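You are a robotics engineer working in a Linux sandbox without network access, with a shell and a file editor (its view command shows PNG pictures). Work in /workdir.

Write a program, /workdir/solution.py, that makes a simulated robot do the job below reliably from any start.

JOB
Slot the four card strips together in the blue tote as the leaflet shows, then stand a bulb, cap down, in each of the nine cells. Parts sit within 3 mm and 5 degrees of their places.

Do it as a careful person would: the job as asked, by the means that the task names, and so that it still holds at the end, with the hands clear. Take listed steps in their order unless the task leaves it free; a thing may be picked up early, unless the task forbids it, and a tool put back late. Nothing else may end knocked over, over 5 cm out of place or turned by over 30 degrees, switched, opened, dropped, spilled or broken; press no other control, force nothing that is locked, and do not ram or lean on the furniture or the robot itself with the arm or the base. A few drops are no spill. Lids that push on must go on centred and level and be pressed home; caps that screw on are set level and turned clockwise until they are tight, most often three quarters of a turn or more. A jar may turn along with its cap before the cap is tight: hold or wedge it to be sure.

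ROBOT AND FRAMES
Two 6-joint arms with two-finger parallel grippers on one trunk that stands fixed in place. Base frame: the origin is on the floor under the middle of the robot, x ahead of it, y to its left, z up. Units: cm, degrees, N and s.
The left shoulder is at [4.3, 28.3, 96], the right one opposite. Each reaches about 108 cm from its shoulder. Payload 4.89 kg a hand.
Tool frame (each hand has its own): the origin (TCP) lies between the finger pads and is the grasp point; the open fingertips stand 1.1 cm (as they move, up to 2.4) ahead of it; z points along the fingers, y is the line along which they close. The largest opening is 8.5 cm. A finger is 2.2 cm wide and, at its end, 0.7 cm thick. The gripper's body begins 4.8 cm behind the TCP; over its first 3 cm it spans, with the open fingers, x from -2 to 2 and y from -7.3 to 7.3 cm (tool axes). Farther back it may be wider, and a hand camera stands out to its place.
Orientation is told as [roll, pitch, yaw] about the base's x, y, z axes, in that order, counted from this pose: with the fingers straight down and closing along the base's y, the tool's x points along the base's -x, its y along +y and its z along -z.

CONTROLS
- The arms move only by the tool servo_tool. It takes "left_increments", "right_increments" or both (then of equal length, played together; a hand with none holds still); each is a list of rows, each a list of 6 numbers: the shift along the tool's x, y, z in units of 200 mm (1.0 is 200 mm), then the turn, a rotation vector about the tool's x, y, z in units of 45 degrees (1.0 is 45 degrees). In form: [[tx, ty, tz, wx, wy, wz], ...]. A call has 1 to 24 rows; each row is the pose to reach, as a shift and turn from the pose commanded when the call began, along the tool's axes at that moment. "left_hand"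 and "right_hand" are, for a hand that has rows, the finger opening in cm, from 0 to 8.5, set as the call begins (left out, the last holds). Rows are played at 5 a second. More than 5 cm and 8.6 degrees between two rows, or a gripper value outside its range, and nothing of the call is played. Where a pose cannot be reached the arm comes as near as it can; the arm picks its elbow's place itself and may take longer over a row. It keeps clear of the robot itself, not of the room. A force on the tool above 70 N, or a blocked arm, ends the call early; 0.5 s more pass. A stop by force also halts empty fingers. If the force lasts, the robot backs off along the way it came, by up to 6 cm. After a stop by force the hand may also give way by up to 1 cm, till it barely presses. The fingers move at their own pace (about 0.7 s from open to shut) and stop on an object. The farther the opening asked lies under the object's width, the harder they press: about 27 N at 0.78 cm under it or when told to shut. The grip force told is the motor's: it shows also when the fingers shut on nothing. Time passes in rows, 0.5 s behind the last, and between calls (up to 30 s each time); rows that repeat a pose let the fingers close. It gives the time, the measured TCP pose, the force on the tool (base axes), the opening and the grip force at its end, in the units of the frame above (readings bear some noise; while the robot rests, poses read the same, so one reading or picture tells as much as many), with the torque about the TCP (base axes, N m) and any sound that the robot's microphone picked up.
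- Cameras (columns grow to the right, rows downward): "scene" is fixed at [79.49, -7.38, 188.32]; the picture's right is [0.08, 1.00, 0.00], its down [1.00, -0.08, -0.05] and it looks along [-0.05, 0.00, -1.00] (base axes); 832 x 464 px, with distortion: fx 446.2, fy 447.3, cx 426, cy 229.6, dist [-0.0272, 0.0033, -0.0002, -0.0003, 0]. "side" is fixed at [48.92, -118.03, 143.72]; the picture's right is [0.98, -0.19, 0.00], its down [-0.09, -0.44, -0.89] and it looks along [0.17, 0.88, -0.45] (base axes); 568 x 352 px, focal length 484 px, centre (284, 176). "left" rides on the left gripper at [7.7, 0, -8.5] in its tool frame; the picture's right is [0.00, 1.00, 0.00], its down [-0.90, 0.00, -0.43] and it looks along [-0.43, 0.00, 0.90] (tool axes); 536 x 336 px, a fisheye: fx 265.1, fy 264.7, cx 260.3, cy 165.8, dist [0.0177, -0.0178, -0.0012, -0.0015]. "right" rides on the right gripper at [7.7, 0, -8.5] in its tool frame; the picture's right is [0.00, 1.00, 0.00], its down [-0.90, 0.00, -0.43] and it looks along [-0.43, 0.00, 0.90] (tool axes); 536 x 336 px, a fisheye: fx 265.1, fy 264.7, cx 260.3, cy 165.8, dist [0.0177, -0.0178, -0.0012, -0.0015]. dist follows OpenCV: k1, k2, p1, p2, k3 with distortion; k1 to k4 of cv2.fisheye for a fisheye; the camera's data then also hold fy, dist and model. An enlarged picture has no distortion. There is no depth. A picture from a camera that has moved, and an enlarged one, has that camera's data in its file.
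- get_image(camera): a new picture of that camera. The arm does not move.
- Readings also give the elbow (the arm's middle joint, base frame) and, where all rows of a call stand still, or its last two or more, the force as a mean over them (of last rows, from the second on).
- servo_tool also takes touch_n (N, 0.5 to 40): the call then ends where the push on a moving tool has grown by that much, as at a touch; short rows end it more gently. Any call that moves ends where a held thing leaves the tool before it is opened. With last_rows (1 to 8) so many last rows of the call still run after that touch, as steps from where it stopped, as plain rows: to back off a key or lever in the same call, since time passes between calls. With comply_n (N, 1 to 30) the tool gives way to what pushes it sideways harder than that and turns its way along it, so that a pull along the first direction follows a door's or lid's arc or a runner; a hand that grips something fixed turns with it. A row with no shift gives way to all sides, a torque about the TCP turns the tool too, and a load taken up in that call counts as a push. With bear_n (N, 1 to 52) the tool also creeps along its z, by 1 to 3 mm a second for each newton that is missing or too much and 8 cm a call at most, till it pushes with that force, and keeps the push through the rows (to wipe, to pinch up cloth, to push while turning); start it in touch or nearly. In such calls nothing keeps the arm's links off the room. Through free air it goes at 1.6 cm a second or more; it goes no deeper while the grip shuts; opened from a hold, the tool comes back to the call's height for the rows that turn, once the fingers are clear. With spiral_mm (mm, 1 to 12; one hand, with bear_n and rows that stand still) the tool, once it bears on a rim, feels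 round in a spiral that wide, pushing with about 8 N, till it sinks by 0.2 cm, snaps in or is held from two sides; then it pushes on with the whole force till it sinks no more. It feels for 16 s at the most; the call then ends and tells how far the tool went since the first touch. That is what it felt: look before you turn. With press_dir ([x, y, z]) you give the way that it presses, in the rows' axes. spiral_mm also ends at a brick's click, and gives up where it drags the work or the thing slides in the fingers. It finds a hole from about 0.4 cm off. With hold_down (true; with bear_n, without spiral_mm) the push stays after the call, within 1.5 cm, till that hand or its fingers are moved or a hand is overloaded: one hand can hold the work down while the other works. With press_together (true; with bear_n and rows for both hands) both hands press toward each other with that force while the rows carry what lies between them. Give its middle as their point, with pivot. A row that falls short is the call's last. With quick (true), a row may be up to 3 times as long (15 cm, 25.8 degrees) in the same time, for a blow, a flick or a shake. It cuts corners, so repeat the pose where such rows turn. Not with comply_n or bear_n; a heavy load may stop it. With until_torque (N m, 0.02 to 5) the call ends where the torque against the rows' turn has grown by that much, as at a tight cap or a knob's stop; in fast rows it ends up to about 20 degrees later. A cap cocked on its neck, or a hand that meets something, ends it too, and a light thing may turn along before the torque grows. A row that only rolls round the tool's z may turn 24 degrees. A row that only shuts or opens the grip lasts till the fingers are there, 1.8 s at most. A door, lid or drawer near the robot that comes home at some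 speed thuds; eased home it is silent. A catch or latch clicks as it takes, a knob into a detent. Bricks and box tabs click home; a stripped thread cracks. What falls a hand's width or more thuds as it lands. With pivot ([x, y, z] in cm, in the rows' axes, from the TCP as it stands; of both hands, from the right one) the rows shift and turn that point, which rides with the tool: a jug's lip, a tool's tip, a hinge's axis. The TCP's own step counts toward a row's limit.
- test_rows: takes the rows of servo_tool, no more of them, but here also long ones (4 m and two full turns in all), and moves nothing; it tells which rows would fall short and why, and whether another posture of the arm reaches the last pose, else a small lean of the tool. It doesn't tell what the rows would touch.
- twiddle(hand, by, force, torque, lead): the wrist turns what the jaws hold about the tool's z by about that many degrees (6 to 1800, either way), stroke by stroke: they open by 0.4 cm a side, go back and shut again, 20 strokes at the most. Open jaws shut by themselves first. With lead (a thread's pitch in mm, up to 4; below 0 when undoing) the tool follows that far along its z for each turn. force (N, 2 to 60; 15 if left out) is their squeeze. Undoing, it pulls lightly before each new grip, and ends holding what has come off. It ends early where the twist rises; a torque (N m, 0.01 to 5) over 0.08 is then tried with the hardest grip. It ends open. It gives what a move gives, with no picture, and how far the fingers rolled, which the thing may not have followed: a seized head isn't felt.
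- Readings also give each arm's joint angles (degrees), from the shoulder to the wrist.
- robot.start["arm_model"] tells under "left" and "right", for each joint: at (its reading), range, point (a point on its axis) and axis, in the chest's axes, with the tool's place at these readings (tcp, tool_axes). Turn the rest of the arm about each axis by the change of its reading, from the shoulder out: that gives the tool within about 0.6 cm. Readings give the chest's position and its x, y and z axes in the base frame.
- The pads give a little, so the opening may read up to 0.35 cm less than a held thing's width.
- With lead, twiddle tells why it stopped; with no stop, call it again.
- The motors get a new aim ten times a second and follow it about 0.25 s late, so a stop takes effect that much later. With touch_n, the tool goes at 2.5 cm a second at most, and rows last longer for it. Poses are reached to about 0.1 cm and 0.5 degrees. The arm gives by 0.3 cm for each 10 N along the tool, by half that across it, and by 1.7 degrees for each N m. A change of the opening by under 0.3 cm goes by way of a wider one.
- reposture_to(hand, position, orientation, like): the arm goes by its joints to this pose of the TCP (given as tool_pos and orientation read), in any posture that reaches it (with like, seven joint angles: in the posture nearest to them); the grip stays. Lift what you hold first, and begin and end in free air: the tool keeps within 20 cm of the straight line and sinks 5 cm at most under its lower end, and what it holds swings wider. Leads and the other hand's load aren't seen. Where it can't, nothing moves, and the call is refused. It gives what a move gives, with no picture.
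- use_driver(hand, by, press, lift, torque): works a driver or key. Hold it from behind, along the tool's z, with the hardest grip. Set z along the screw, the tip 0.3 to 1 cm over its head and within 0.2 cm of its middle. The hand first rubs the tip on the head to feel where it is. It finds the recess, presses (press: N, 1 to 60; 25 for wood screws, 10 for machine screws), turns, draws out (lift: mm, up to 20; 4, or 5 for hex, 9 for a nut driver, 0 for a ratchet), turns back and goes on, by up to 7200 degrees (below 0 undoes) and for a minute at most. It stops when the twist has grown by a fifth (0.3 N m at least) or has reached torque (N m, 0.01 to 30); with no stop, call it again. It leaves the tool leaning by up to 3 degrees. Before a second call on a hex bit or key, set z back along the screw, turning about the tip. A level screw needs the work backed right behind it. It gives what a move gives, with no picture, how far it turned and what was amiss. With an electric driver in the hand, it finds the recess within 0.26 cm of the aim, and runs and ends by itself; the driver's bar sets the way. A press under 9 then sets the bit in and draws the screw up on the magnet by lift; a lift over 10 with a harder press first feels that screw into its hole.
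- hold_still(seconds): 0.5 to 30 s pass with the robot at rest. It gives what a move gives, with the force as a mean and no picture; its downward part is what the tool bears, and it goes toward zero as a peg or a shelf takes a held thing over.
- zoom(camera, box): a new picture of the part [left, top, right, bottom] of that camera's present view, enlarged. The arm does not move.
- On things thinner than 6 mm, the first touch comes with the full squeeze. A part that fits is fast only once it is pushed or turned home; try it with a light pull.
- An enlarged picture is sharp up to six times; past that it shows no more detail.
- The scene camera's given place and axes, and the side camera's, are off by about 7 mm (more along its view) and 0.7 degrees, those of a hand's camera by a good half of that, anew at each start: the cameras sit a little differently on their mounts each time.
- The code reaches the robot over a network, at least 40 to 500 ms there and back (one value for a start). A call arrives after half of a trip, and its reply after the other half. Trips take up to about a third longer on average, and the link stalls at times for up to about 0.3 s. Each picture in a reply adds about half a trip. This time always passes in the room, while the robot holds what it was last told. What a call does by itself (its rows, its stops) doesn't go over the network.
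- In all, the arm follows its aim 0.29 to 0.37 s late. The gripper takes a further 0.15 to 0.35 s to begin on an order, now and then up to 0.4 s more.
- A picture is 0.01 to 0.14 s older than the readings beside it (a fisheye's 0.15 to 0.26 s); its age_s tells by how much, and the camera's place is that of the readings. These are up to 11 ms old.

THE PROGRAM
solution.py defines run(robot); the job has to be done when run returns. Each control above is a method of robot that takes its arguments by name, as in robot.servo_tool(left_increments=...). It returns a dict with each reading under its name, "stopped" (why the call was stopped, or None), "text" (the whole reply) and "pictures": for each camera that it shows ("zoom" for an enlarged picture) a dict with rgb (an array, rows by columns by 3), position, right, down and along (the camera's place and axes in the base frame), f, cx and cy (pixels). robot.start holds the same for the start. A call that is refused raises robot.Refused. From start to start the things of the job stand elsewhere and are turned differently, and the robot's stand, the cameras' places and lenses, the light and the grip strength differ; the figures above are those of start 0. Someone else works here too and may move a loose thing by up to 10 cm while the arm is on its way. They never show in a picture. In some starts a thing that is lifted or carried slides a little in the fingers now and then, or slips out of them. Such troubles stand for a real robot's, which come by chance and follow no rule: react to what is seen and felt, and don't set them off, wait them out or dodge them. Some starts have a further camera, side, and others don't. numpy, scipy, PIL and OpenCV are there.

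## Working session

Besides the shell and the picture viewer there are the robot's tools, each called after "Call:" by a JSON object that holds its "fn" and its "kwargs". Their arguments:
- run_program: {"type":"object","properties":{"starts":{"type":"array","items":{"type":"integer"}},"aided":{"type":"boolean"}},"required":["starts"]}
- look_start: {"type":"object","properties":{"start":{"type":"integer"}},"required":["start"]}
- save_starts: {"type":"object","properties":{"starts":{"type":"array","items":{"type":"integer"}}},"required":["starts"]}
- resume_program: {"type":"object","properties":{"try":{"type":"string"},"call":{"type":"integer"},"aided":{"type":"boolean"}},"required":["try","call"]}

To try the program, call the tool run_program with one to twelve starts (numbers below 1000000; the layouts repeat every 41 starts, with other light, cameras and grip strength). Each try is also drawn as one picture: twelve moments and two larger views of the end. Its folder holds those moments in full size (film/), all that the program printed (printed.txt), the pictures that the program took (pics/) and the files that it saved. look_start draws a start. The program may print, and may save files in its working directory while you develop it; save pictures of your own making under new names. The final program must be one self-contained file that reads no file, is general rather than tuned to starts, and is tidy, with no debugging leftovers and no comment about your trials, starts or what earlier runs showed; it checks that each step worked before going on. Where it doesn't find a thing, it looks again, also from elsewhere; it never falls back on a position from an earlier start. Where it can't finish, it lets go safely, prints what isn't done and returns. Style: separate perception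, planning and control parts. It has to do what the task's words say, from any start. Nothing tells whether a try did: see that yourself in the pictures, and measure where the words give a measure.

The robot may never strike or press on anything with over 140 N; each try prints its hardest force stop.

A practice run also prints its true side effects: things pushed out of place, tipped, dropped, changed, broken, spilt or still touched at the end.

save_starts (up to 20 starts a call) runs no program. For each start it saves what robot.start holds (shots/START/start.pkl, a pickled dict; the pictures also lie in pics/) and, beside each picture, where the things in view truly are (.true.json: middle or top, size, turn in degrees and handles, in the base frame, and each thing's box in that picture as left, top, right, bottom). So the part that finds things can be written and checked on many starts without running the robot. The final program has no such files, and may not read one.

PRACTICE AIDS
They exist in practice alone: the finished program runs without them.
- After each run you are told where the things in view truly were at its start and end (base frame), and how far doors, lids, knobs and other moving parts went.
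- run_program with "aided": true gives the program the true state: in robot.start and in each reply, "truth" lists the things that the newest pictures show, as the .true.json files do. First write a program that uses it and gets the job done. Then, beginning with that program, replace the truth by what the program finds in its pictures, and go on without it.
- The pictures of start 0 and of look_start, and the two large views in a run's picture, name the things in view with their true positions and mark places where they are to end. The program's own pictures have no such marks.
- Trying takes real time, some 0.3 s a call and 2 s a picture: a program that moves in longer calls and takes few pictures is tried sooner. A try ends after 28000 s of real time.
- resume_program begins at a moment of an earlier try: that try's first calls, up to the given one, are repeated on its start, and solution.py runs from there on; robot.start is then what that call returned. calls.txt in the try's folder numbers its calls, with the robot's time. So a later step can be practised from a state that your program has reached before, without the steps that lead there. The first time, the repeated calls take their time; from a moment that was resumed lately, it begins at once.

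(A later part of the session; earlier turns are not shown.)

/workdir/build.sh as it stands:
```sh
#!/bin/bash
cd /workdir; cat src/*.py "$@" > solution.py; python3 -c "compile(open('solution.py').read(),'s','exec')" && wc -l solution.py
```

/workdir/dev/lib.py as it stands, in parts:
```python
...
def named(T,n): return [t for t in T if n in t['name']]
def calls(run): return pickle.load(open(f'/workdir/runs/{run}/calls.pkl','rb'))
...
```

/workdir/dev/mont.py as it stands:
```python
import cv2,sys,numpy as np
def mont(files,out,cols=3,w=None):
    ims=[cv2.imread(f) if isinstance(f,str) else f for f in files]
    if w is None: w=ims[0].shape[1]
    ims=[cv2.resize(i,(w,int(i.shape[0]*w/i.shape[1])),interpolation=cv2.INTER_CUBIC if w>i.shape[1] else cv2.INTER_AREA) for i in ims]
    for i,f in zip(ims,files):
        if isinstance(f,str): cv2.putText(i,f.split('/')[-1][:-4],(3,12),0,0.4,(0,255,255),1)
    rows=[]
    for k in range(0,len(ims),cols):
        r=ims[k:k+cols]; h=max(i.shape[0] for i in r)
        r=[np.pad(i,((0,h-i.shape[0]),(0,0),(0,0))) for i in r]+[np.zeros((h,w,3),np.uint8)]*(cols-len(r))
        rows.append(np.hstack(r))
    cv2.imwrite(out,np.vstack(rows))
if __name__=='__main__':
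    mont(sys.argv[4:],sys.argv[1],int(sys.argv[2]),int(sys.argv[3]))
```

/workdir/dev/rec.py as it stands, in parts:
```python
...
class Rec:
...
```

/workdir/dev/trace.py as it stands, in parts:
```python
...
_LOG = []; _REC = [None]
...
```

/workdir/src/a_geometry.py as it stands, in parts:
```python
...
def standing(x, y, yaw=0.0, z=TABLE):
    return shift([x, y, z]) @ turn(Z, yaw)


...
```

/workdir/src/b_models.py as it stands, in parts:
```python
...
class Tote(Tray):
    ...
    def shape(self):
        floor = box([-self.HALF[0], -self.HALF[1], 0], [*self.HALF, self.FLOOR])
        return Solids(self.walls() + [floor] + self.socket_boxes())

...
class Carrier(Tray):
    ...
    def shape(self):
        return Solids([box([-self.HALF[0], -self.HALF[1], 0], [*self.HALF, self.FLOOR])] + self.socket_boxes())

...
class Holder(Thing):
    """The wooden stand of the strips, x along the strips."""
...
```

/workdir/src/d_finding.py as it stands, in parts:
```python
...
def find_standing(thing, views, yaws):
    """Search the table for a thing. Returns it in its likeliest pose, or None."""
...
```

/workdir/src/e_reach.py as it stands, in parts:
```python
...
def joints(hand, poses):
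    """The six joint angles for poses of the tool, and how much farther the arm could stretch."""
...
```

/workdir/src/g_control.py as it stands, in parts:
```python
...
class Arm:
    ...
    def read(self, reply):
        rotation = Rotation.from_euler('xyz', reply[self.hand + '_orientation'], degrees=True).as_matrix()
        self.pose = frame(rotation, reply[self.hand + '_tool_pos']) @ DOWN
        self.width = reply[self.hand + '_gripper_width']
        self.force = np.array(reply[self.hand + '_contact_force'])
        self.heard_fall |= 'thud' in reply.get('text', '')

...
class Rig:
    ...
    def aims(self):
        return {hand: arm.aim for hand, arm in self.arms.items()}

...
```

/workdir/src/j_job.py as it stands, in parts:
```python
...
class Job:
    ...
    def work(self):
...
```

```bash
    else: name, c = {'Tote': 'tote', 'Carrier': 'carrier', 'Holder': 'holder', 'Leaflet': 'xx'}[type(thing).__name__], place(thing.pose) + Z * {'Tote': 2.8, 'Carrier': 1.4}.get(type(thing).__name__, 1.3)
    T = [t for t in T if name in t['name']]
    if not T: return ''
    t = min(T, key=lambda t: np.linalg.norm(np.array(t['centre']) - c))
    return f"err {c - t['centre']} true yaw {t['yaw']} tilt {t.get('tilt')}"
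def _show(thing):
    if thing is None: return 'None'
    return f"{getattr(thing, 'colour', type(thing).__name__)} {place(thing.pose)} yaw {heading(thing.pose):.1f} tilt {angle(thing.pose[:3, 2], Z):.1f} {_true_of(thing)}"
def _wrap(owner, name, before=None, after=None):
    f = owner[name] if isinstance(owner, dict) else getattr(owner, name)
    @_ft.wraps(f)
    def g(*a, **k):
        if before: before(*a, **k)
        t = _time.process_time()
        try: r = f(*a, **k)
        except Setback as e:
            if not getattr(e, 'said', 0): _say('SETBACK in', name, e); e.said = 1
            raise
        if after: after(r, *a, **k)
        if _time.process_time() - t > 4 and isinstance(owner, dict): _say('   slow', name, round(_time.process_time() - t, 1))
        return r
    if isinstance(owner, dict): owner[name] = g
    else: setattr(owner, name, g)
def _world(r, self):
    w = self.world
    _say('SURVEY grooves', sorted(w.grooves), 'cells', len(w.cells), 'bulbs', len(w.bulbs), 'strips', len(w.strips))
    for t in [w.tote, w.carrier, w.holder] + w.strips + w.bulbs: _say('    ', _show(t), '' if getattr(t, 'sure', True) else 'unsure')
_G = globals()
_wrap(Scout, 'survey', after=_world)
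_wrap(Scout, 'look_closer', after=lambda r, s, b: _say('closer', _show(b)))
_wrap(Handler, 'take', before=lambda s, t: _say('TAKE', t.hand, _show(t.thing), 'tool tilt %.0f lean %.0f open %.1f' % (angle(-(t.thing.pose @ t.grasp)[:3, 2], Z), angle(-t.grasp[:3, 2], Z), t.opening)))
_wrap(Handler, 'put_strip', after=lambda r, s, a: _say('PUT strip', sorted(s.world.grooves)))
_wrap(Handler, 'put_bulb', after=lambda r, s, a: _say('PUT bulb', len(s.world.cells)))
_wrap(Handler, 'check_load', after=lambda r, s, a, p: _say('  check', type(p.tray).__name__, p.key, 'off', untwist(inverse(r.poses[0]) @ a.carried().pose), 'tray moved', place(r.poses[-1] - p.poses[-1])))
_wrap(_G, 'refit_held', after=lambda r, t, *a: _say('  held %.2f' % r[1], untwist(inverse(t.pose) @ r[0].pose), _show(r[0])))
_wrap(_G, 'still_there', after=lambda r, t, *a: _say('  there', r, _show(t)))
_wrap(Arm, 'follow', after=lambda r, s, path, step=4, rest=0, touch=None: _say('   follow', s.hand, 'touched' if r else 'free', 'left', place(path[-1] - s.pose), 'F', s.force) if touch else None)
_wrap(Job, 'step')
for _n in ('find_bulbs', 'plan_next_bulb', 'plan_strip_take', 'find_racked_strips'): _wrap(_G, _n)
_fit = fit
def fit(thing, views, *a, **k):
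    p = thing.pose; r = _fit(thing, views, *a, **k); who = _sys._getframe(1).f_code.co_name
    if who not in ('find_bulbs', 'refit_held', 'find_tote', 'calibrate'): _say('   fit', who, type(thing).__name__, '%.2f' % r, untwist(inverse(p) @ thing.pose))
    return r
_run = run
def run(robot):
    rec = _REC[0] = robot if hasattr(robot, 'now') else Rec(robot)
    try: _run(rec)
    except Exception: _LOG.append(_tb.format_exc()); print(_tb.format_exc()[-600:])
    if rec is not robot:
        rec.save(); open('log.txt', 'w').write('\n'.join(_LOG) + '\n')
    print('calls %d t %.0f' % rec.now())
EOF
cat > dev/rec.py <<'EOF'


# ---- development recorder ----
import pickle as _pk, time as _time, traceback as _tb
class Rec:
    def __init__(s, robot):
        s.r = robot; s.start = robot.start; s.Refused = robot.Refused; s.log = [('start', {}, dict(robot.start), '')]; s.tag = ''; s.truth = robot.start.get('truth'); s.t = 0
    def __getattr__(s, name):
        def call(**k):
            r = getattr(s.r, name)(**k); s.log.append((name, k, dict(r), s.tag)); s.t = r.get('t', s.t)
            if r.get('truth'): s.truth = r['truth']
            return r
        return call
    def now(s): return len(s.log) - 1, s.t
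    def save(s): _pk.dump(s.log, open('calls.pkl', 'wb'))
np.set_printoptions(precision=2, suppress=True, linewidth=160)
EOF
./build.sh dev/rec.py dev/trace.py && cat > dev/t_plan.py <<'EOF'
from lib import *
def true_world(s):
    T=truth(s); w=World(); v=View(start(s)['pictures']['scene'],np.zeros(6))
    t=named(T,'tote')[0]; w.tote=Tote(standing(*t['centre'][:2],t['yaw']))
    t=named(T,'carrier')[0]; w.carrier=Carrier(standing(*t['centre'][:2],t['yaw']))
    S=named(T,'partition'); w.strips=[Strip(t['name'].split()[0],standing(*t['centre'][:2],t['yaw'],t['centre'][2])) for t in S]
    t=named(T,'holder')[0]; w.holder=Holder(standing(*t['centre'][:2],S[0]['yaw']))
    w.leaflet=find_standing(Leaflet(None),[v],range(-60,61,10)); w.spots=find_spots(v)
    for t in named(T,'pearl'):
        R=turn(Z,t['yaw'])@turn(Y,t['tilt']); w.bulbs.append(Bulb(frame(R[:3,:3],np.array(t['centre'])+1.97*R[:3,2])))
    w.surveyed=True; return w
def dry(w):
    aims={h:parked(h) for h in HANDS}; out=[]
    def go(h,goal,riders,tag):
        r=plan_route(h,aims[h],goal,riders,w.obstacles())
        if r is None: out.append('NOROUTE-'+tag)
        aims[h]=goal
    for i in range(25):
        if not w.left_to_do(): break
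        if w.open_grooves(): take=plan_strip_take([s for s in w.strips if s.colour==w.open_grooves()[0][0]],aims,w)
        else: take=plan_next_bulb(aims,w)
        if take is None: out.append('NOTAKE'); break
        h=take.hand; tool=take.thing.pose@take.grasp; go(h,backed(tool,BACK_OFF),hand_balls(take.opening),'take'); w.remove(take.thing); load=held(take.thing,tool); aims[h]=raised(h,tool,place(tool)[2]+3)
        riders=np.vstack([hand_balls(4.8 if isinstance(load,Bulb) else .3),Solids(balls=load.balls()).moved(load.pose).balls])
        if isinstance(load,Strip): put=plan_strip_put(h,load,aims[h],w)[0]
        else: put=next(filter(None,(plan_bulb_put(k,h,load,aims[h],w) for k in BULB_LEANS)))
        go(h,put.poses[0]@inverse(load.pose),riders,'put'); aims[h]=backed(put.poses[-1]@inverse(load.pose),BACK_OFF)
        if isinstance(load,Strip): w.grooves.add(put.key)
        else: w.add_bulb(load.at(put.poses[-1]))
        out.append(f"{h[0]}{angle(-take.grasp[:3,2],Z):.0f}"+('' if put.tray is w.tote else 'C' if put.tray else 'T'))
    return ' '.join(out)
if __name__=='__main__':
    for s in map(int,sys.argv[1:]):
        t=time.time(); print(s,dry(true_world(s)),round(time.time()-t),flush=True)
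EOF
cd dev && (timeout 500 python3 t_plan.py $(seq 0 2 40) > /tmp/a.txt 2>&1 & timeout 500 python3 t_plan.py $(seq 1 2 39) > /tmp/b.txt 2>&1; wait; cat /tmp/a.txt /tmp/b.txt)
```

```text
1941 solution.py
0 l0 l0 l0 l0 r20 r10 r0 r0 r0 r0 r0 r0 r0 4
Traceback (most recent call last):
  File "/workdir/dev/t_plan.py", line 34, in <module>
    t=time.time(); print(s,dry(true_world(s)),round(time.time()-t),flush=True)
                               ~~~~~~~~~~^^^
  File "/workdir/dev/t_plan.py", line 7, in true_world
    t=named(T,'holder')[0]; w.holder=Holder(standing(*t['centre'][:2],S[0]['yaw']))
      ~~~~~~~~~~~~~~~~~^^^
IndexError: list index out of range
1 l0 l0 l0 l0 r20 r20 r10 r0 r0 r0 r0 r0 r0 3
3 l0 l0 l0 l0 r20 r10 r0 r0 r0 r0 r0 r0 r40 5
5 l0 l0 l0 l0 r0 r0 r0 r0 r0 r0 r0 r0 r0 4
7 l0 l0 l0 l0 r30 r20 l0 r10 r0 r0 r0 r0 r80T r20 6
9 l0 l0 l0 l0 r0 r0 r0 r0 r0 r0 r0 r0 r0 3
11 l0 l0 l0 l0 r20 r10 r0 r0 r0 r0 r0 r0 r80T r20 5
13 l0 l0 l0 l0 l0 r0 r0 r0 r0 r0 r0 r0 r0 3
15 l0 l0 l0 l0 NOROUTE-put r20 r0 r0 r0 r0 r0 r0 r0 r0 4
17 l0 l0 l0 l0 r30 r20 r10 l0 r0 r0 r0 r0 r0 3
19 l0 l0 l0 l0 l10 r10 r10 r0 r0 r0 r0 r0 r0 3
Traceback (most recent call last):
  File "/workdir/dev/t_plan.py", line 34, in <module>
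    t=time.time(); print(s,dry(true_world(s)),round(time.time()-t),flush=True)
                               ~~~~~~~~~~^^^
  File "/workdir/dev/t_plan.py", line 5, in true_world
    t=named(T,'carrier')[0]; w.carrier=Carrier(standing(*t['centre'][:2],t['yaw']))
      ~~~~~~~~~~~~~~~~~~^^^
IndexError: list index out of range
```

```bash
cd /workdir && wc -l src/*.py && python3 - <<'EOF'
s=open('dev/t_plan.py').read()
s=s.replace("t=named(T,'carrier')[0]; w.carrier=Carrier(standing(*t['centre'][:2],t['yaw']))","t=named(T,'carrier'); w.carrier=Carrier(standing(*t[0]['centre'][:2],t[0]['yaw'])) if t else find_standing(Carrier(None),[v],range(-45,45,10))")
s=s.replace("t=named(T,'holder')[0]; w.holder=Holder(standing(*t['centre'][:2],S[0]['yaw']))","w.holder=Holder(standing(*np.mean([t['centre'] for t in S],0)[:2],S[0]['yaw']))")
s=s.replace("if r is None: out.append('NOROUTE-'+tag)","if r is None: out.append('NOROUTE-'+tag+str(joints(h,aims[h])[0].round())+str(joints(h,goal)[0].round()))")
open('dev/t_plan.py','w').write(s)
EOF
cd dev && (timeout 500 python3 t_plan.py $(seq 2 2 40) > /tmp/a.txt 2>&1 & timeout 500 python3 t_plan.py 15 $(seq 21 2 39) > /tmp/b.txt 2>&1; wait; cat /tmp/a.txt /tmp/b.txt)
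```

```text
  172 src/a_geometry.py
  343 src/b_models.py
  149 src/c_views.py
  262 src/d_finding.py
  174 src/e_reach.py
  256 src/f_plans.py
  206 src/g_control.py
  113 src/h_survey.py
  109 src/i_handling.py
   77 src/j_job.py
 1861 total
2 l0 l0 l0 l0 l38 r10 r10 r38 r0 r0 r0 r0 r0 5
4 l0 l0 l0 l0 l10 r30 r20 l0 r10 r10 r0 r0 r0 4
6 l0 l0 l10 l0 r10 r10 r0 r0 r0 r0 r0 r0 r0 3
8 l0 l0 l0 l0 r0 r0 r0 r0 r0 r0 r0 r0 r0 4
10 l0 l0 l0 l0 r30 r20 r20 r10 r10 r0 r48 r59 r48C r0 14
12 l0 l0 l0 l0 r20 r10 r10 r0 r0 r0 r0 r0 r0 3
14 l0 l0 l0 l0 r0 r38 r0 r0 r0 r0 r0 r0 r0 4
16 l0 l0 l0 l0 r10 r0 r0 r0 r0 r0 r0 r0 r0 3
18 l0 l0 l0 l0 r10 r0 r0 r0 r0 r0 r0 r0 r80T r20 6
20 l0 l0 l0 l0 r20 r10 r10 r0 r0 r0 r0 r0 r0 3
22 l0 l0 l0 l0 r20 r10 r10 r0 r0 r0 r0 r0 r0 3
24 l10 l0 l0 l10 l38 l10 r38 r30 l0 r20 r64 r54 l110T r20 16
26 l0 l0 l0 l0 l0 l10 l10 r30 r20 r38 r20 l0 r0 9
28 l0 l0 l0 l0 r0 r0 r0 r0 r0 r0 r0 r0 r0 3
30 l0 l0 l0 l0 l10 r20 l0 l0 r0 r0 r0 r0 r0 4
32 l0 l0 l0 l0 r30 r0 r0 r0 r0 r0 r0 r0 r48 6
34 l0 l0 l10 l0 r20 r10 r0 r0 r0 r0 r0 r64 r59C r0 13
36 l0 l0 l0 l0 r20 r30 r0 r0 r0 r0 r0 r0 r80C r0 6
38 l0 l0 l0 l0 r30 r20 r20 l0 r10 l0 r0 r0 NOTAKE 12
40 l0 l0 l0 l0 r10 r0 r0 r0 r0 r0 r0 r0 r0 4
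15 l0 l0 l0 l0 NOROUTE-put[-19.  54.  79. 121.  32.  76.][ 33.  54.  48. 109. 109.  70.] r20 r0 r0 r0 r0 r0 r0 r0 r0 4
21 l10 l10 l0 r30 r30 r30 r20 r10 r10 r0 r0 r0 r0 4
23 l0 l0 l0 l0 r10 r0 r0 r0 r0 r0 r0 r0 r80T r20 12
25 l0 l0 l0 l0 r0 r38 r0 r0 r0 r0 r0 r0 r0 4
27 l0 l0 l0 l0 l38 r20 r20 r10 r0 r0 r0 r0 r20 9
29 l10 l0 l0 l0 l20 l30 l0 r30 r20 r20 l0 l0 r0 7
31 l10 l0 l0 l10 r20 r20 r10 r10 r0 r0 r0 r0 r30 6
33 l10 l0 l10 l0 r30 r20 r20 r10 r10 r0 r0 r0 r54 6
35 l0 l0 l0 l0 r20 r10 r10 r0 r0 r0 r0 r0 r38 12
37 l0 l0 l0 l0 l0 r20 l0 l0 r0 r0 r0 r0 r0 4
39 l0 l0 l0 l0 r20 r10 r10 r0 r0 r0 r0 r0 r30 14
```

Call:
{"fn": "run_program", "kwargs": {"starts": [0], "aided": true}}

```text
start 0: the program crashed; ended at 41 s after 19 calls; force stops 0; side effects: none; picture: runs/009_start0/film.png
truly, at the start (base frame, cm): divider tote middle [78.7, 1.2, 76.8], turned 180.0 degrees; white partition strip middle [71.4, 39.6, 78.1], turned 28.0 degrees; brown partition strip middle [73.8, 35.2, 78.1], turned 28.0 degrees; white partition strip middle [76.2, 30.8, 78.1], turned 28.0 degrees; brown partition strip middle [78.5, 26.4, 78.1], turned 28.0 degrees; pearl bulb middle [91.9, -15.3, 78.4], turned -171.0 degrees; pearl bulb middle [93.8, -24.3, 78.4], turned -66.0 degrees; pearl bulb middle [77.4, -33.5, 79.0], turned 4.0 degrees; pearl bulb middle [61.0, -0.6, 78.4], turned 65.0 degrees; pearl bulb middle [61.5, -30.8, 78.4], turned -115.0 degrees; pearl bulb middle [94.8, -35.6, 78.4], turned 14.0 degrees; pearl bulb middle [69.5, -17.5, 79.0], turned 132.0 degrees; pearl bulb middle [60.6, -15.8, 78.4], turned 110.0 degrees; pearl bulb middle [80.7, -42.5, 78.4], turned -2.0 degrees; strip holder middle [75.0, 33.0, 75.3], turned -62.0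 degrees; bulb carrier middle [77.5, -25.5, 75.4], turned -90.0 degrees
truly, at the end (base frame, cm): divider tote middle [78.7, 1.2, 76.8], turned 180.0 degrees; white partition strip middle [71.4, 39.6, 78.1], turned 28.0 degrees; brown partition strip middle [73.8, 35.2, 78.1], turned 28.0 degrees; white partition strip middle [76.2, 30.8, 78.1], turned 28.0 degrees; brown partition strip middle [78.5, 26.4, 78.1], turned 28.0 degrees; pearl bulb middle [91.9, -15.3, 78.4], turned -171.0 degrees; pearl bulb middle [93.8, -24.3, 78.4], turned -66.0 degrees; pearl bulb middle [77.4, -33.5, 79.0], turned 4.0 degrees; pearl bulb middle [61.0, -0.6, 78.4], turned 65.0 degrees; pearl bulb middle [61.5, -30.8, 78.4], turned -115.0 degrees; pearl bulb middle [94.8, -35.6, 78.4], turned 14.0 degrees; pearl bulb middle [69.5, -17.5, 79.0], turned 132.0 degrees; pearl bulb middle [60.6, -15.8, 78.4], turned 110.0 degrees; pearl bulb middle [80.7, -42.5, 78.4], turned -2.0 degrees; bulb carrier middle [77.5, -25.5, 75.4], turned -90.0 degrees; leaflet middle [111.5, 6.8, 87.3], turned -76.0 degrees
         ~~~~^^^^^^^^^^^^^^^^^^^^^^^^^^^^^^^^^^^^^^^^^^^^^^^^^^^^^^^^^^^^^^^^^^^^^^^^^^^^^^^^^^^
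  File "solution.py", line 1885, in _say
    _LOG.append('%3d %6.1f ' % _now() + ' '.join(str(x) for x in a))
                               ~~~~^^
  File "solution.py", line 1883, in _now
    def _now(): return _REC[0].now() if _REC[0] else (0, 0)
                       ~~~~~~~~~~~^^
    return self._answer()
           ~~~~~~~~~~~~^^
Refused: no such method

Traceback (most recent call last):
  File "solution.py", line 1941, in run
    print('calls %d t %.0f' % rec.now())
                              ~~~~~~~^^
Refused: no such method
```

```bash
cd /workdir && sed -i "s/rec = _REC\[0\] = robot if hasattr(robot, 'now') else Rec(robot)/rec = _REC[0] = robot if isinstance(robot, Rec) else Rec(robot)/" dev/trace.py && ./build.sh dev/rec.py dev/trace.py && cat > dev/replay.py <<'EOF'
"""Replay a recorded try offline with the present source, up to where it diverges."""
import lib
from lib import *
for _f in ('rec','trace'): exec(compile(open(f'/workdir/dev/{_f}.py').read(),_f,'exec'),lib.__dict__)
from lib import *
class Diverged(BaseException): pass
class Tape:
    Refused=RuntimeError
    def __init__(s,run,stop=None,loose=False): s.log=calls(run); s.start=s.log[0][2]; s.i=0; s.stop=stop; s.loose=loose
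    def __getattr__(s,name):
        def call(**k):
            s.i+=1
            if s.i>=len(s.log) or (s.stop and s.i>s.stop): raise Diverged(f'end at {s.i}')
            n,kk,r,_=s.log[s.i]
            if n!=name or (not s.loose and (set(k)!=set(kk) or any(np.shape(k[x])!=np.shape(kk[x]) or ('incr' in x and np.abs(np.array(k[x])-kk[x]).max()>.03) for x in k))): raise Diverged(f'diverged at {s.i}: {name} {list(k)} vs {n} {list(kk)}')
            return r
        return call
def replay(run,stop=None,loose=False):
    """Returns the job as it stood at the end, and the local variables of the frames at that moment."""
    rec=lib.Rec(Tape(run,stop,loose)); lib._REC[0]=rec; lib._LOG.clear(); job=Job(rec); frames={}
    try: job.work()
    except (Diverged,Exception) as e:
        print(e if isinstance(e,Diverged) else lib._tb.format_exc()); tb=e.__traceback__
        while tb: frames[tb.tb_frame.f_code.co_name]=tb.tb_frame.f_locals; tb=tb.tb_next
    return job,frames
if __name__=='__main__':
    replay(sys.argv[1],int(sys.argv[2]) if len(sys.argv)>2 else None); print('\n'.join(lib._LOG[-int(sys.argv[3]) if len(sys.argv)>3 else 0:]))
EOF
```

```text
1941 solution.py
```

Call:
{"fn": "run_program", "kwargs": {"starts": [0], "aided": true}}

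```text
start 0: the program ran to its end; ended at 781 s after 357 calls; force stops 0; side effects: none; picture: runs/010_start0/film.png
truly, at the start (base frame, cm): divider tote middle [78.7, 1.2, 76.8], turned 180.0 degrees; white partition strip middle [71.4, 39.6, 78.1], turned 28.0 degrees; brown partition strip middle [73.8, 35.2, 78.1], turned 28.0 degrees; white partition strip middle [76.2, 30.8, 78.1], turned 28.0 degrees; brown partition strip middle [78.5, 26.4, 78.1], turned 28.0 degrees; pearl bulb middle [91.9, -15.3, 78.4], turned -171.0 degrees; pearl bulb middle [93.8, -24.3, 78.4], turned -66.0 degrees; pearl bulb middle [77.4, -33.5, 79.0], turned 4.0 degrees; pearl bulb middle [61.0, -0.6, 78.4], turned 65.0 degrees; pearl bulb middle [61.5, -30.8, 78.4], turned -115.0 degrees; pearl bulb middle [94.8, -35.6, 78.4], turned 14.0 degrees; pearl bulb middle [69.5, -17.5, 79.0], turned 132.0 degrees; pearl bulb middle [60.6, -15.8, 78.4], turned 110.0 degrees; pearl bulb middle [80.7, -42.5, 78.4], turned -2.0 degrees; strip holder middle [75.0, 33.0, 75.3], turned -62.0 degrees; bulb carrier middle [77.5, -25.5, 75.4], turned -90.0 degrees
truly, at the end (base frame, cm): divider tote middle [78.7, 1.3, 76.8], turned -180.0 degrees; white partition strip middle [78.7, -2.4, 77.7], turned 0.0 degrees; brown partition strip middle [74.7, 1.2, 77.7], turned 90.0 degrees; white partition strip middle [78.7, 5.0, 77.7], turned 0.0 degrees; brown partition strip middle [82.7, 1.3, 77.7], turned 90.0 degrees; pearl bulb middle [86.7, 8.8, 78.8], turned -98.0 degrees; pearl bulb middle [86.6, 1.3, 78.8], turned 67.0 degrees; pearl bulb middle [78.8, 1.4, 78.8], turned -4.0 degrees; pearl bulb middle [70.7, 8.6, 78.8], turned -82.0 degrees;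 pearl bulb middle [70.8, -6.1, 78.8], turned 108.0 degrees; pearl bulb middle [78.7, 8.6, 78.8], turned 137.0 degrees; pearl bulb middle [78.8, -6.1, 78.8], turned 159.0 degrees; pearl bulb middle [70.8, 1.3, 78.8], turned 132.0 degrees; pearl bulb middle [86.7, -5.9, 78.8], turned 132.0 degrees
Setback: the strip stuck on its way down.
Setback: no brown strip can be taken.
Done: four strips and nine bulbs are in the tote.
calls 357 t 780
```

```bash
cd /workdir && cut -c1-170 runs/010_start0/log.txt | head -150
```

```text
 17   39.5    fit <genexpr> Tote 0.99 [ 0.  0. -0. -0.  0.  0.]
 17   39.5    fit <genexpr> Tote 0.98 [-0. -0. -0.  0.  0. -0.]
 17   39.5    fit <genexpr> Tote 0.99 [-0.  0. -0.  0.  0.  0.]
 17   39.5    fit <genexpr> Tote 0.98 [ 0. -0. -0. -0.  0. -0.]
 17   39.5    fit <genexpr> Tote 0.98 [ 0.  0.  0. -0.  0.  0.]
 17   39.5    fit <genexpr> Tote 0.97 [-0. -0. -0. -0.  0. -0.]
 17   39.5    fit locate_stands Leaflet 0.68 [-0.34  1.11 -0.   -0.   -0.   -0.19]
 17   39.5    fit locate_stands Carrier 0.74 [-0.05  0.31 -0.    0.   -0.    2.41]
 22   53.5    fit locate_strips Strip 0.81 [-0.06 -0.   -0.   -0.15 -0.02 -0.23]
 22   53.5    fit locate_strips Strip 0.75 [-0.18 -0.26 -0.01 -0.31 -0.01  0.03]
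 22   53.5    fit locate_strips Strip 0.69 [ 0.09  0.1  -0.03  0.08 -0.02 -0.11]
 22   53.5    fit locate_strips Strip 0.71 [0.22 0.04 0.01 0.4  0.02 0.05]
 22   53.5    fit refit_holder Holder 0.70 [ 0.8   0.75 -0.   -0.   -0.    0.07]
 28   69.7    fit locate_bulbs Carrier 0.76 [-0.05  0.07 -0.   -0.    0.    0.11]
 28   69.7    slow find_bulbs 6.9
 28   69.7 SURVEY grooves [] cells 0 bulbs 9 strips 4
 28   69.7      Tote [78.71  1.29 74.  ] yaw 0.1 tilt 0.0 err [ 0.01  0.09 -0.  ] true yaw 180.0 tilt 0 
 28   69.7      Carrier [ 77.5  -25.41  74.  ] yaw 0.2 tilt 0.0 err [ 0.    0.09 -0.  ] true yaw -90.0 tilt 0 
 28   69.7      Holder [74.92 33.05 74.  ] yaw 28.6 tilt 0.0  
 28   69.7      white [71.36 39.66 78.1 ] yaw 28.5 tilt 0.2 err [-0.04  0.06 -0.  ] true yaw 28.0 tilt 0 
 28   69.7      white [76.14 30.83 78.09] yaw 28.6 tilt 0.3 err [-0.06  0.03 -0.01] true yaw 28.0 tilt 0 
 28   69.7      brown [73.74 35.26 78.07] yaw 28.6 tilt 0.1 err [-0.06  0.06 -0.03] true yaw 28.0 tilt 0 
 28   69.7      brown [78.49 26.44 78.11] yaw 28.7 tilt 0.4 err [-0.01  0.04  0.01] true yaw 28.0 tilt 0 
 28   69.7      Bulb [ 80.79 -42.4   80.35] yaw 0.0 tilt 0.0 err [ 0.09  0.1  -0.02] true yaw -2.0 tilt 0 
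 28   69.7      Bulb [ 77.49 -33.44  80.95] yaw -0.0 tilt 0.5 err [ 0.1   0.07 -0.02] true yaw 4.0 tilt 0 
 28   69.7      Bulb [ 61.48 -30.69  80.35] yaw 0.0 tilt 0.0 err [-0.02  0.11 -0.02] true yaw -115.0 tilt 0 
 28   69.7      Bulb [ 93.87 -24.09  80.35] yaw 0.0 tilt 0.0 err [ 0.07  0.21 -0.02] true yaw -66.0 tilt 0 
 28   69.7      Bulb [ 91.92 -15.18  80.35] yaw 0.0 tilt 0.0 err [ 0.02  0.12 -0.02] true yaw -171.0 tilt 0 
 28   69.7      Bulb [ 94.87 -35.4   80.35] yaw 0.0 tilt 0.0 err [ 0.07  0.2  -0.02] true yaw 14.0 tilt 0 
 28   69.7      Bulb [ 69.47 -17.39  80.95] yaw 0.0 tilt 0.5 err [-0.03  0.09 -0.02] true yaw 132.0 tilt 0 
 28   69.7      Bulb [60.92 -0.55 80.35] yaw 0.0 tilt 0.0 err [-0.08  0.05 -0.02] true yaw 65.0 tilt 0 
 28   69.7      Bulb [ 60.55 -15.7   80.35] yaw 0.0 tilt 0.0 err [-0.05  0.1  -0.02] true yaw 110.0 tilt 0 
 28   69.7 TAKE left white [71.36 39.66 78.1 ] yaw 28.5 tilt 0.2 err [-0.04  0.06 -0.  ] true yaw 28.0 tilt 0 tool tilt 0 lean 0 open 3.0
 31   82.4    fit still_there Strip 1.00 [ 0.    0.01 -0.   -0.   -0.    0.05]
 31   82.4   there True white [71.35 39.66 78.1 ] yaw 28.6 tilt 0.2 err [-0.05  0.06 -0.  ] true yaw 28.0 tilt 0
 33   87.0    follow left free left [ 0.07  0.04 -0.12] F [-0.4 -0.1  0.5]
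 40  102.8   held 0.85 [-0.05  0.02  0.02 -0.24 -0.17  0.11] white [78.8  -2.37 86.39] yaw 0.1 tilt 4.9 err [-0.1   0.03  0.09] true yaw 0.0 tilt 5
 40  102.8    fit check_load Tote 0.92 [-0.05 -0.    0.    0.    0.    0.11]
 40  102.8   check Tote ('white', -1) off [ 0.04  0.05  0.07 -0.26 -0.1  -0.16] tray moved [-0.04 -0.    0.  ]
 42  107.2    follow left free left [-0.05  0.    0.02] F [ 0.3 -0.5 -0.5]
 44  112.5    follow left free left [-0.    0.05 -0.33] F [-3.7  0.1  5.6]
 49  118.8    fit put_strip Strip 0.76 [ 0.05  0.01  0.01  0.03 -0.07  0.06]
 49  118.8 PUT strip [('white', -1)]
 49  118.8 TAKE left white [76.14 30.83 78.09] yaw 28.6 tilt 0.3 err [ 0.04  0.03 -0.01] true yaw 28.0 tilt 0 tool tilt 0 lean 0 open 3.0
 52  123.8    fit still_there Strip 1.00 [-0.    0.1  -0.   -0.01 -0.    0.06]
 52  123.8   there True white [76.09 30.92 78.09] yaw 28.7 tilt 0.3 err [-0.01  0.12 -0.01] true yaw 28.0 tilt 0
 54  128.4    follow left free left [-0.02  0.15  0.07] F [-0.1  0.3  0.2]
 59  135.6   held 0.60 [-0.05 -0.02 -0.55  0.25  0.01  0.43] white [78.76  4.89 85.67] yaw 0.9 tilt 4.9 err [-0.14  0.09  0.07] true yaw 1.0 tilt 5
 59  135.6    fit check_load Tote 0.98 [ 0.1  -0.03 -0.    0.   -0.   -0.05]
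 59  135.6   check Tote ('white', 1) off [-0.01 -0.07 -0.66  0.2  -0.1   0.69] tray moved [ 0.1  -0.02 -0.  ]
 62  139.4   held 0.67 [ 0.35  0.    0.04 -0.04 -0.11  0.01] white [79.32  4.96 86.3 ] yaw 0.4 tilt 4.8 err [0.22 0.06 0.  ] true yaw 0.0 tilt 5
 62  139.4    fit check_load Tote 0.96 [-0.01 -0.01  0.   -0.   -0.   -0.02]
 62  139.4   check Tote ('white', 1) off [ 0.5   0.01  0.02  0.2  -0.2   0.22] tray moved [-0.01 -0.01  0.  ]
 64  145.0    follow left free left [ 0.01  0.03 -0.01] F [0.1 0.6 0.2]
 66  149.4    follow left touched left [-0.28 -0.06 -3.32] F [-1.4  0.6  1.1]
 66  149.4 SETBACK in put_strip the strip stuck on its way down
 75  172.7    fit locate_tote Tote 0.94 [-0.14  0.1  -0.    0.   -0.    0.39]
 75  172.7    fit locate_stands Leaflet 0.68 [ 0.    0.01 -0.   -0.   -0.   -0.01]
 75  172.7    fit locate_stands Carrier 0.77 [-0.63  0.34 -0.    0.   -0.   -2.18]
 75  172.7    fit locate_strips Strip 0.50 [-0.    0.27  0.    0.23 -0.    0.76]
 75  172.7    fit locate_strips Strip 0.66 [-0.47  0.31 -0.    0.3   0.01 -0.91]
 75  172.7    fit refit_holder Holder 0.89 [-0.23  0.34 -0.   -0.    0.    0.02]
 79  197.9    fit locate_bulbs Carrier 0.78 [-0.05  0.02  0.   -0.   -0.    0.05]
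 79  197.9    slow find_bulbs 6.6
 79  197.9 SURVEY grooves [('white', -1)] cells 0 bulbs 9 strips 1
 79  197.9      Tote [78.61  1.34 74.  ] yaw 0.6 tilt 0.0 err [ 0.01  0.14 -0.  ] true yaw -180.0 tilt 0 
 79  197.9      Carrier [ 77.52 -25.47  74.  ] yaw 0.2 tilt 0.0  
 79  197.9      Holder [74.56 33.23 74.  ] yaw 28.8 tilt 0.0 err [-0.34  0.23 -0.  ] true yaw -62.0 tilt 0 
 79  197.9      brown [77.6  26.11 78.1 ] yaw 28.8 tilt 0.3 err [-0.9  -0.29 -0.  ] true yaw 28.0 tilt 0 
 79  197.9      Bulb [ 69.51 -17.53  80.95] yaw 0.0 tilt 0.4 err [ 0.   -0.02 -0.02] true yaw 132.0 tilt 0 
 79  197.9      Bulb [ 77.46 -33.48  80.95] yaw -0.0 tilt 0.9 err [ 0.08  0.02 -0.02] true yaw 4.0 tilt 0 
 79  197.9      Bulb [ 80.75 -42.45  80.35] yaw 0.0 tilt 0.0 err [ 0.05  0.05 -0.02] true yaw -2.0 tilt 0 
 79  197.9      Bulb [ 60.53 -15.79  80.35] yaw 0.0 tilt 0.0 err [-0.07  0.01 -0.02] true yaw 110.0 tilt 0 
 79  197.9      Bulb [ 94.87 -35.42  80.35] yaw 0.0 tilt 0.0 err [ 0.07  0.18 -0.02] true yaw 14.0 tilt 0 
 79  197.9      Bulb [ 91.92 -15.21  80.35] yaw 0.0 tilt 0.0 err [ 0.02  0.09 -0.02] true yaw -171.0 tilt 0 
 79  197.9      Bulb [60.91 -0.46 80.35] yaw 0.0 tilt 0.0 err [-0.09  0.14 -0.02] true yaw 65.0 tilt 0 
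 79  197.9      Bulb [ 61.46 -30.79  80.35] yaw 0.0 tilt 0.0 err [-0.04  0.01 -0.02] true yaw -115.0 tilt 0 
 79  197.9      Bulb [ 93.89 -24.13  80.35] yaw 0.0 tilt 0.0 err [ 0.09  0.17 -0.02] true yaw -66.0 tilt 0 
 84  215.6   held 0.92 [-0.4  -0.02  0.05 -0.17  8.99 -0.01] white [78.26  4.96 86.4 ] yaw 0.2 tilt 14.1 err [-0.04  0.06  0.  ] true yaw 0.0 tilt 14
 84  215.6    fit check_load Tote 0.96 [-0.05  0.01  0.   -0.   -0.    0.07]
 84  215.6   check Tote ('white', 1) off [-0.35 -0.09  0.05 -0.29  9.09 -0.36] tray moved [-0.05  0.    0.  ]
 87  218.2   held 0.84 [-0.01 -0.    0.   -0.03 -0.    0.03] white [78.63  4.95 86.31] yaw 0.3 tilt 5.1 err [-0.07  0.05  0.01] true yaw 0.0 tilt 5
 87  218.2    fit check_load Tote 0.97 [ 0.02 -0.01  0.   -0.    0.   -0.02]
 87  218.2   check Tote ('white', 1) off [ 0.   -0.08 -0.01 -0.    0.09 -0.29] tray moved [ 0.02 -0.01  0.  ]
 89  223.4    follow left free left [-0.09  0.   -0.01] F [0.2 0.3 0. ]
 91  228.7    follow left free left [-0.1   0.03 -0.29] F [-0.6  3.9  5.1]
 95  232.6    fit put_strip Strip 0.76 [ 0.1  -0.02 -0.    0.12 -0.1  -0.13]
 95  232.6 PUT strip [('white', -1), ('white', 1)]
 95  232.6 TAKE left brown [77.6  26.11 78.1 ] yaw 28.8 tilt 0.3 err [-0.9  -0.29 -0.  ] true yaw 28.0 tilt 0 tool tilt 0 lean 0 open 3.0
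 98  237.3    fit still_there Strip 0.97 [-0.   -0.06 -0.    0.01 -0.   -0.1 ]
 98  237.3   there True brown [77.63 26.06 78.09] yaw 28.7 tilt 0.3 err [-0.87 -0.34 -0.01] true yaw 28.0 tilt 0
100  241.8    follow left free left [-0.02 -0.04  0.08] F [-0.1 -0.6  0.1]
107  257.0   held 0.69 [ 1.1   0.05  0.1  -0.32  0.05  0.11] brown [82.6   2.58 86.32] yaw 90.8 tilt 5.2 err [-0.1   0.18  0.12] true yaw 91.0 tilt 5
107  257.0    fit check_load Tote 0.97 [ 0.06 -0.03  0.   -0.    0.   -0.16]
107  257.0   check Tote ('brown', 1) off [ 1.15  0.03  0.17 -0.22  0.16  0.31] tray moved [ 0.06 -0.04  0.  ]
110  260.1   held 0.61 [-0.13  0.02  0.01  0.01 -0.07  0.02] brown [82.7   1.29 86.35] yaw 90.3 tilt 5.1 err [-0.1   0.09  0.15] true yaw 90.0 tilt 5
110  260.1    fit check_load Tote 0.97 [-0.03 -0.01  0.   -0.    0.   -0.02]
110  260.1   check Tote ('brown', 1) off [-0.14 -0.08  0.09 -0.17  0.09 -0.15] tray moved [-0.03 -0.01  0.  ]
112  265.8    follow left free left [-0.06  0.04 -0.04] F [-1.  -0.6  0.4]
114  271.1    follow left free left [-0.03  0.06 -0.43] F [-1.8  0.5  6.5]
119  277.1    fit put_strip Strip 0.66 [-0.12 -0.02  0.05 -0.08  0.02 -0.07]
119  277.1 PUT strip [('brown', 1), ('white', -1), ('white', 1)]
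119  277.1 SETBACK in step no brown strip can be taken
129  299.7    fit locate_tote Tote 0.98 [ 0.06  0.16  0.    0.   -0.    0.24]
129  299.7    fit locate_stands Leaflet 0.68 [-0. -0. -0. -0. -0.  0.]
129  299.7    fit locate_stands Carrier 0.74 [-0.05  0.31 -0.    0.    0.    2.4 ]
133  307.4    fit locate_strips Strip 0.73 [ 0.13  0.01  0.04 -0.07 -0.05 -0.48]
133  307.4    fit refit_holder Holder 0.84 [ 0.24 -0.21 -0.    0.    0.    0.04]
138  319.4    fit locate_bulbs Carrier 0.77 [-0.05  0.06 -0.   -0.    0.    0.09]
138  319.4    slow find_bulbs 7.6
138  319.4 SURVEY grooves [('brown', 1), ('white', -1), ('white', 1)] cells 0 bulbs 9 strips 1
138  319.4      Tote [78.67  1.46 74.  ] yaw 0.7 tilt 0.0 err [-0.03  0.16  0.  ] true yaw -180.0 tilt 0 
138  319.4      Carrier [ 77.51 -25.42  74.  ] yaw 0.2 tilt 0.0 err [ 0.01  0.08 -0.  ] true yaw -90.0 tilt 0 
138  319.4      Holder [74.88 33.17 74.  ] yaw 28.8 tilt 0.0  
138  319.4      brown [73.7  35.4  78.14] yaw 28.8 tilt 0.1 err [-0.    0.1   0.04] true yaw 29.0 tilt 0 
138  319.4      Bulb [ 61.55 -30.75  80.35] yaw 0.0 tilt 0.0 err [ 0.05  0.05 -0.02] true yaw -115.0 tilt 0 
138  319.4      Bulb [ 94.91 -35.41  80.35] yaw 0.0 tilt 0.0 err [ 0.11  0.19 -0.02] true yaw 14.0 tilt 0 
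138  319.4      Bulb [ 69.52 -17.46  80.95] yaw 0.0 tilt 0.3 err [ 0.01  0.04 -0.02] true yaw 132.0 tilt 0 
138  319.4      Bulb [ 91.96 -15.18  80.35] yaw 0.0 tilt 0.0 err [ 0.06  0.12 -0.02] true yaw -171.0 tilt 0 
138  319.4      Bulb [ 93.9  -24.11  80.35] yaw 0.0 tilt 0.0 err [ 0.1   0.19 -0.02] true yaw -66.0 tilt 0 
138  319.4      Bulb [ 77.51 -33.46  80.95] yaw -0.0 tilt 0.4 err [ 0.12  0.05 -0.02] true yaw 4.0 tilt 0 
138  319.4      Bulb [60.88 -0.39 80.35] yaw 0.0 tilt 0.0 err [-0.12  0.21 -0.02] true yaw 65.0 tilt 0 
138  319.4      Bulb [ 80.8  -42.43  80.35] yaw 0.0 tilt 0.0 err [ 0.1   0.07 -0.02] true yaw -2.0 tilt 0 
138  319.4      Bulb [ 60.57 -15.77  80.35] yaw 0.0 tilt 0.0 err [-0.03  0.03 -0.02] true yaw 110.0 tilt 0 
138  319.4 TAKE left brown [73.7  35.4  78.14] yaw 28.8 tilt 0.1 err [-0.    0.1   0.04] true yaw 29.0 tilt 0 tool tilt 0 lean 0 open 3.0
141  333.3    fit still_there Strip 1.00 [ 0.    0.01 -0.   -0.   -0.   -0.03]
141  333.3   there True brown [73.69 35.42 78.14] yaw 28.7 tilt 0.1 err [-0.01  0.12  0.04] true yaw 29.0 tilt 0
143  338.0    follow left free left [-0.21 -0.06 -0.06] F [ 0.  -0.4 -0.2]
150  352.9   held 0.79 [ 0.14  0.01  0.03  0.12 -0.04  0.15] brown [74.79  1.46 86.44] yaw 90.6 tilt 5.3 err [-0.11  0.16  0.04] true yaw 90.0 tilt 5
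150  352.9    fit check_load Tote 0.97 [-0.02 -0.07  0.    0.    0.   -0.05]
150  352.9   check Tote ('brown', -1) off [ 0.01 -0.13  0.19  0.19  0.31 -0.06] tray moved [-0.02 -0.06  0.  ]
152  357.3    follow left free left [-0.04 -0.05 -0.01] F [ 0.4 -0.2 -0.8]
154  362.6    follow left free left [-0.03 -0.01 -0.37] F [-1.   0.9  6.6]
159  369.2    fit put_strip Strip 0.69 [ 0.   -0.02  0.02  0.03 -0.08 -0.05]
159  369.2 PUT strip [('brown', -1), ('brown', 1), ('white', -1), ('white', 1)]
159  369.2 TAKE right Bulb [ 91.96 -15.18  80.35] yaw 0.0 tilt 0.0 err [ 0.06  0.12 -0.02] true yaw -171.0 tilt 0 tool tilt 20 lean 20 open 6.5
163  378.8    fit still_there Globe 0.88 [ 0.02 -0.05 -0.01 -0.    0.   -0.  ]
163  378.8   there True Bulb [ 91.97 -15.23  80.34] yaw 0.0 tilt 0.0 err [ 0.07  0.07 -0.03] true yaw -171.0 tilt 0
165  383.3    follow right free left [-0.04  0.09 -0.07] F [-0.6 -0.6  0.5]
171  394.8   held 0.78 [ 0.04 -0.03  0.04  0.33  0.93  0.  ] Bulb [86.68  8.98 89.84] yaw 52.3 tilt 1.1 err [-0.05  0.16 -0.03] true yaw -99.0 tilt 0
171  394.8    fit check_load Tote 0.97 [ 0.04 -0.02 -0.   -0.    0.   -0.02]
171  394.8   check Tote (1, 1) off [ 0.14  0.02  0.09  0.23  1.03 -0.27] tray moved [ 0.05 -0.02 -0.  ]
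173  399.9    follow right free left [-0.1  -0.02 -0.05] F [ 0.5 -0.5 -0.4]
174  402.3    follow right touched left [-0.13 -0.01 -2.27] F [ 0.3 -0.5  0.5]
178  406.2   held 0.72 [ 0.06  0.04  0.01  0.22 -0.    0.  ] Bulb [86.69  8.91 89.79] yaw 52.9 tilt 0.3 err [-0.01  0.11  0.03] true yaw -98.0 tilt 1
178  406.2    fit check_load Tote 0.97 [-0.    0.02 -0.   -0.    0.    0.01]
178  406.2   check Tote (1, 1) off [ 0.07 -0.05  0.04  0.26  0.03  0.25] tray moved [-0.    0.02 -0.  ]
180  411.7    follow right free left [-0.09  0.06  0.02] F [ 0.3  0.  -0.9]
181  415.5    follow right touched left [ 0.01  0.   -0.51] F [0.1 0.  0.5]
185  420.3    fit still_there Globe 0.81 [ 0.1   0.02  0.01 -0.    0.   -0.  ]
```

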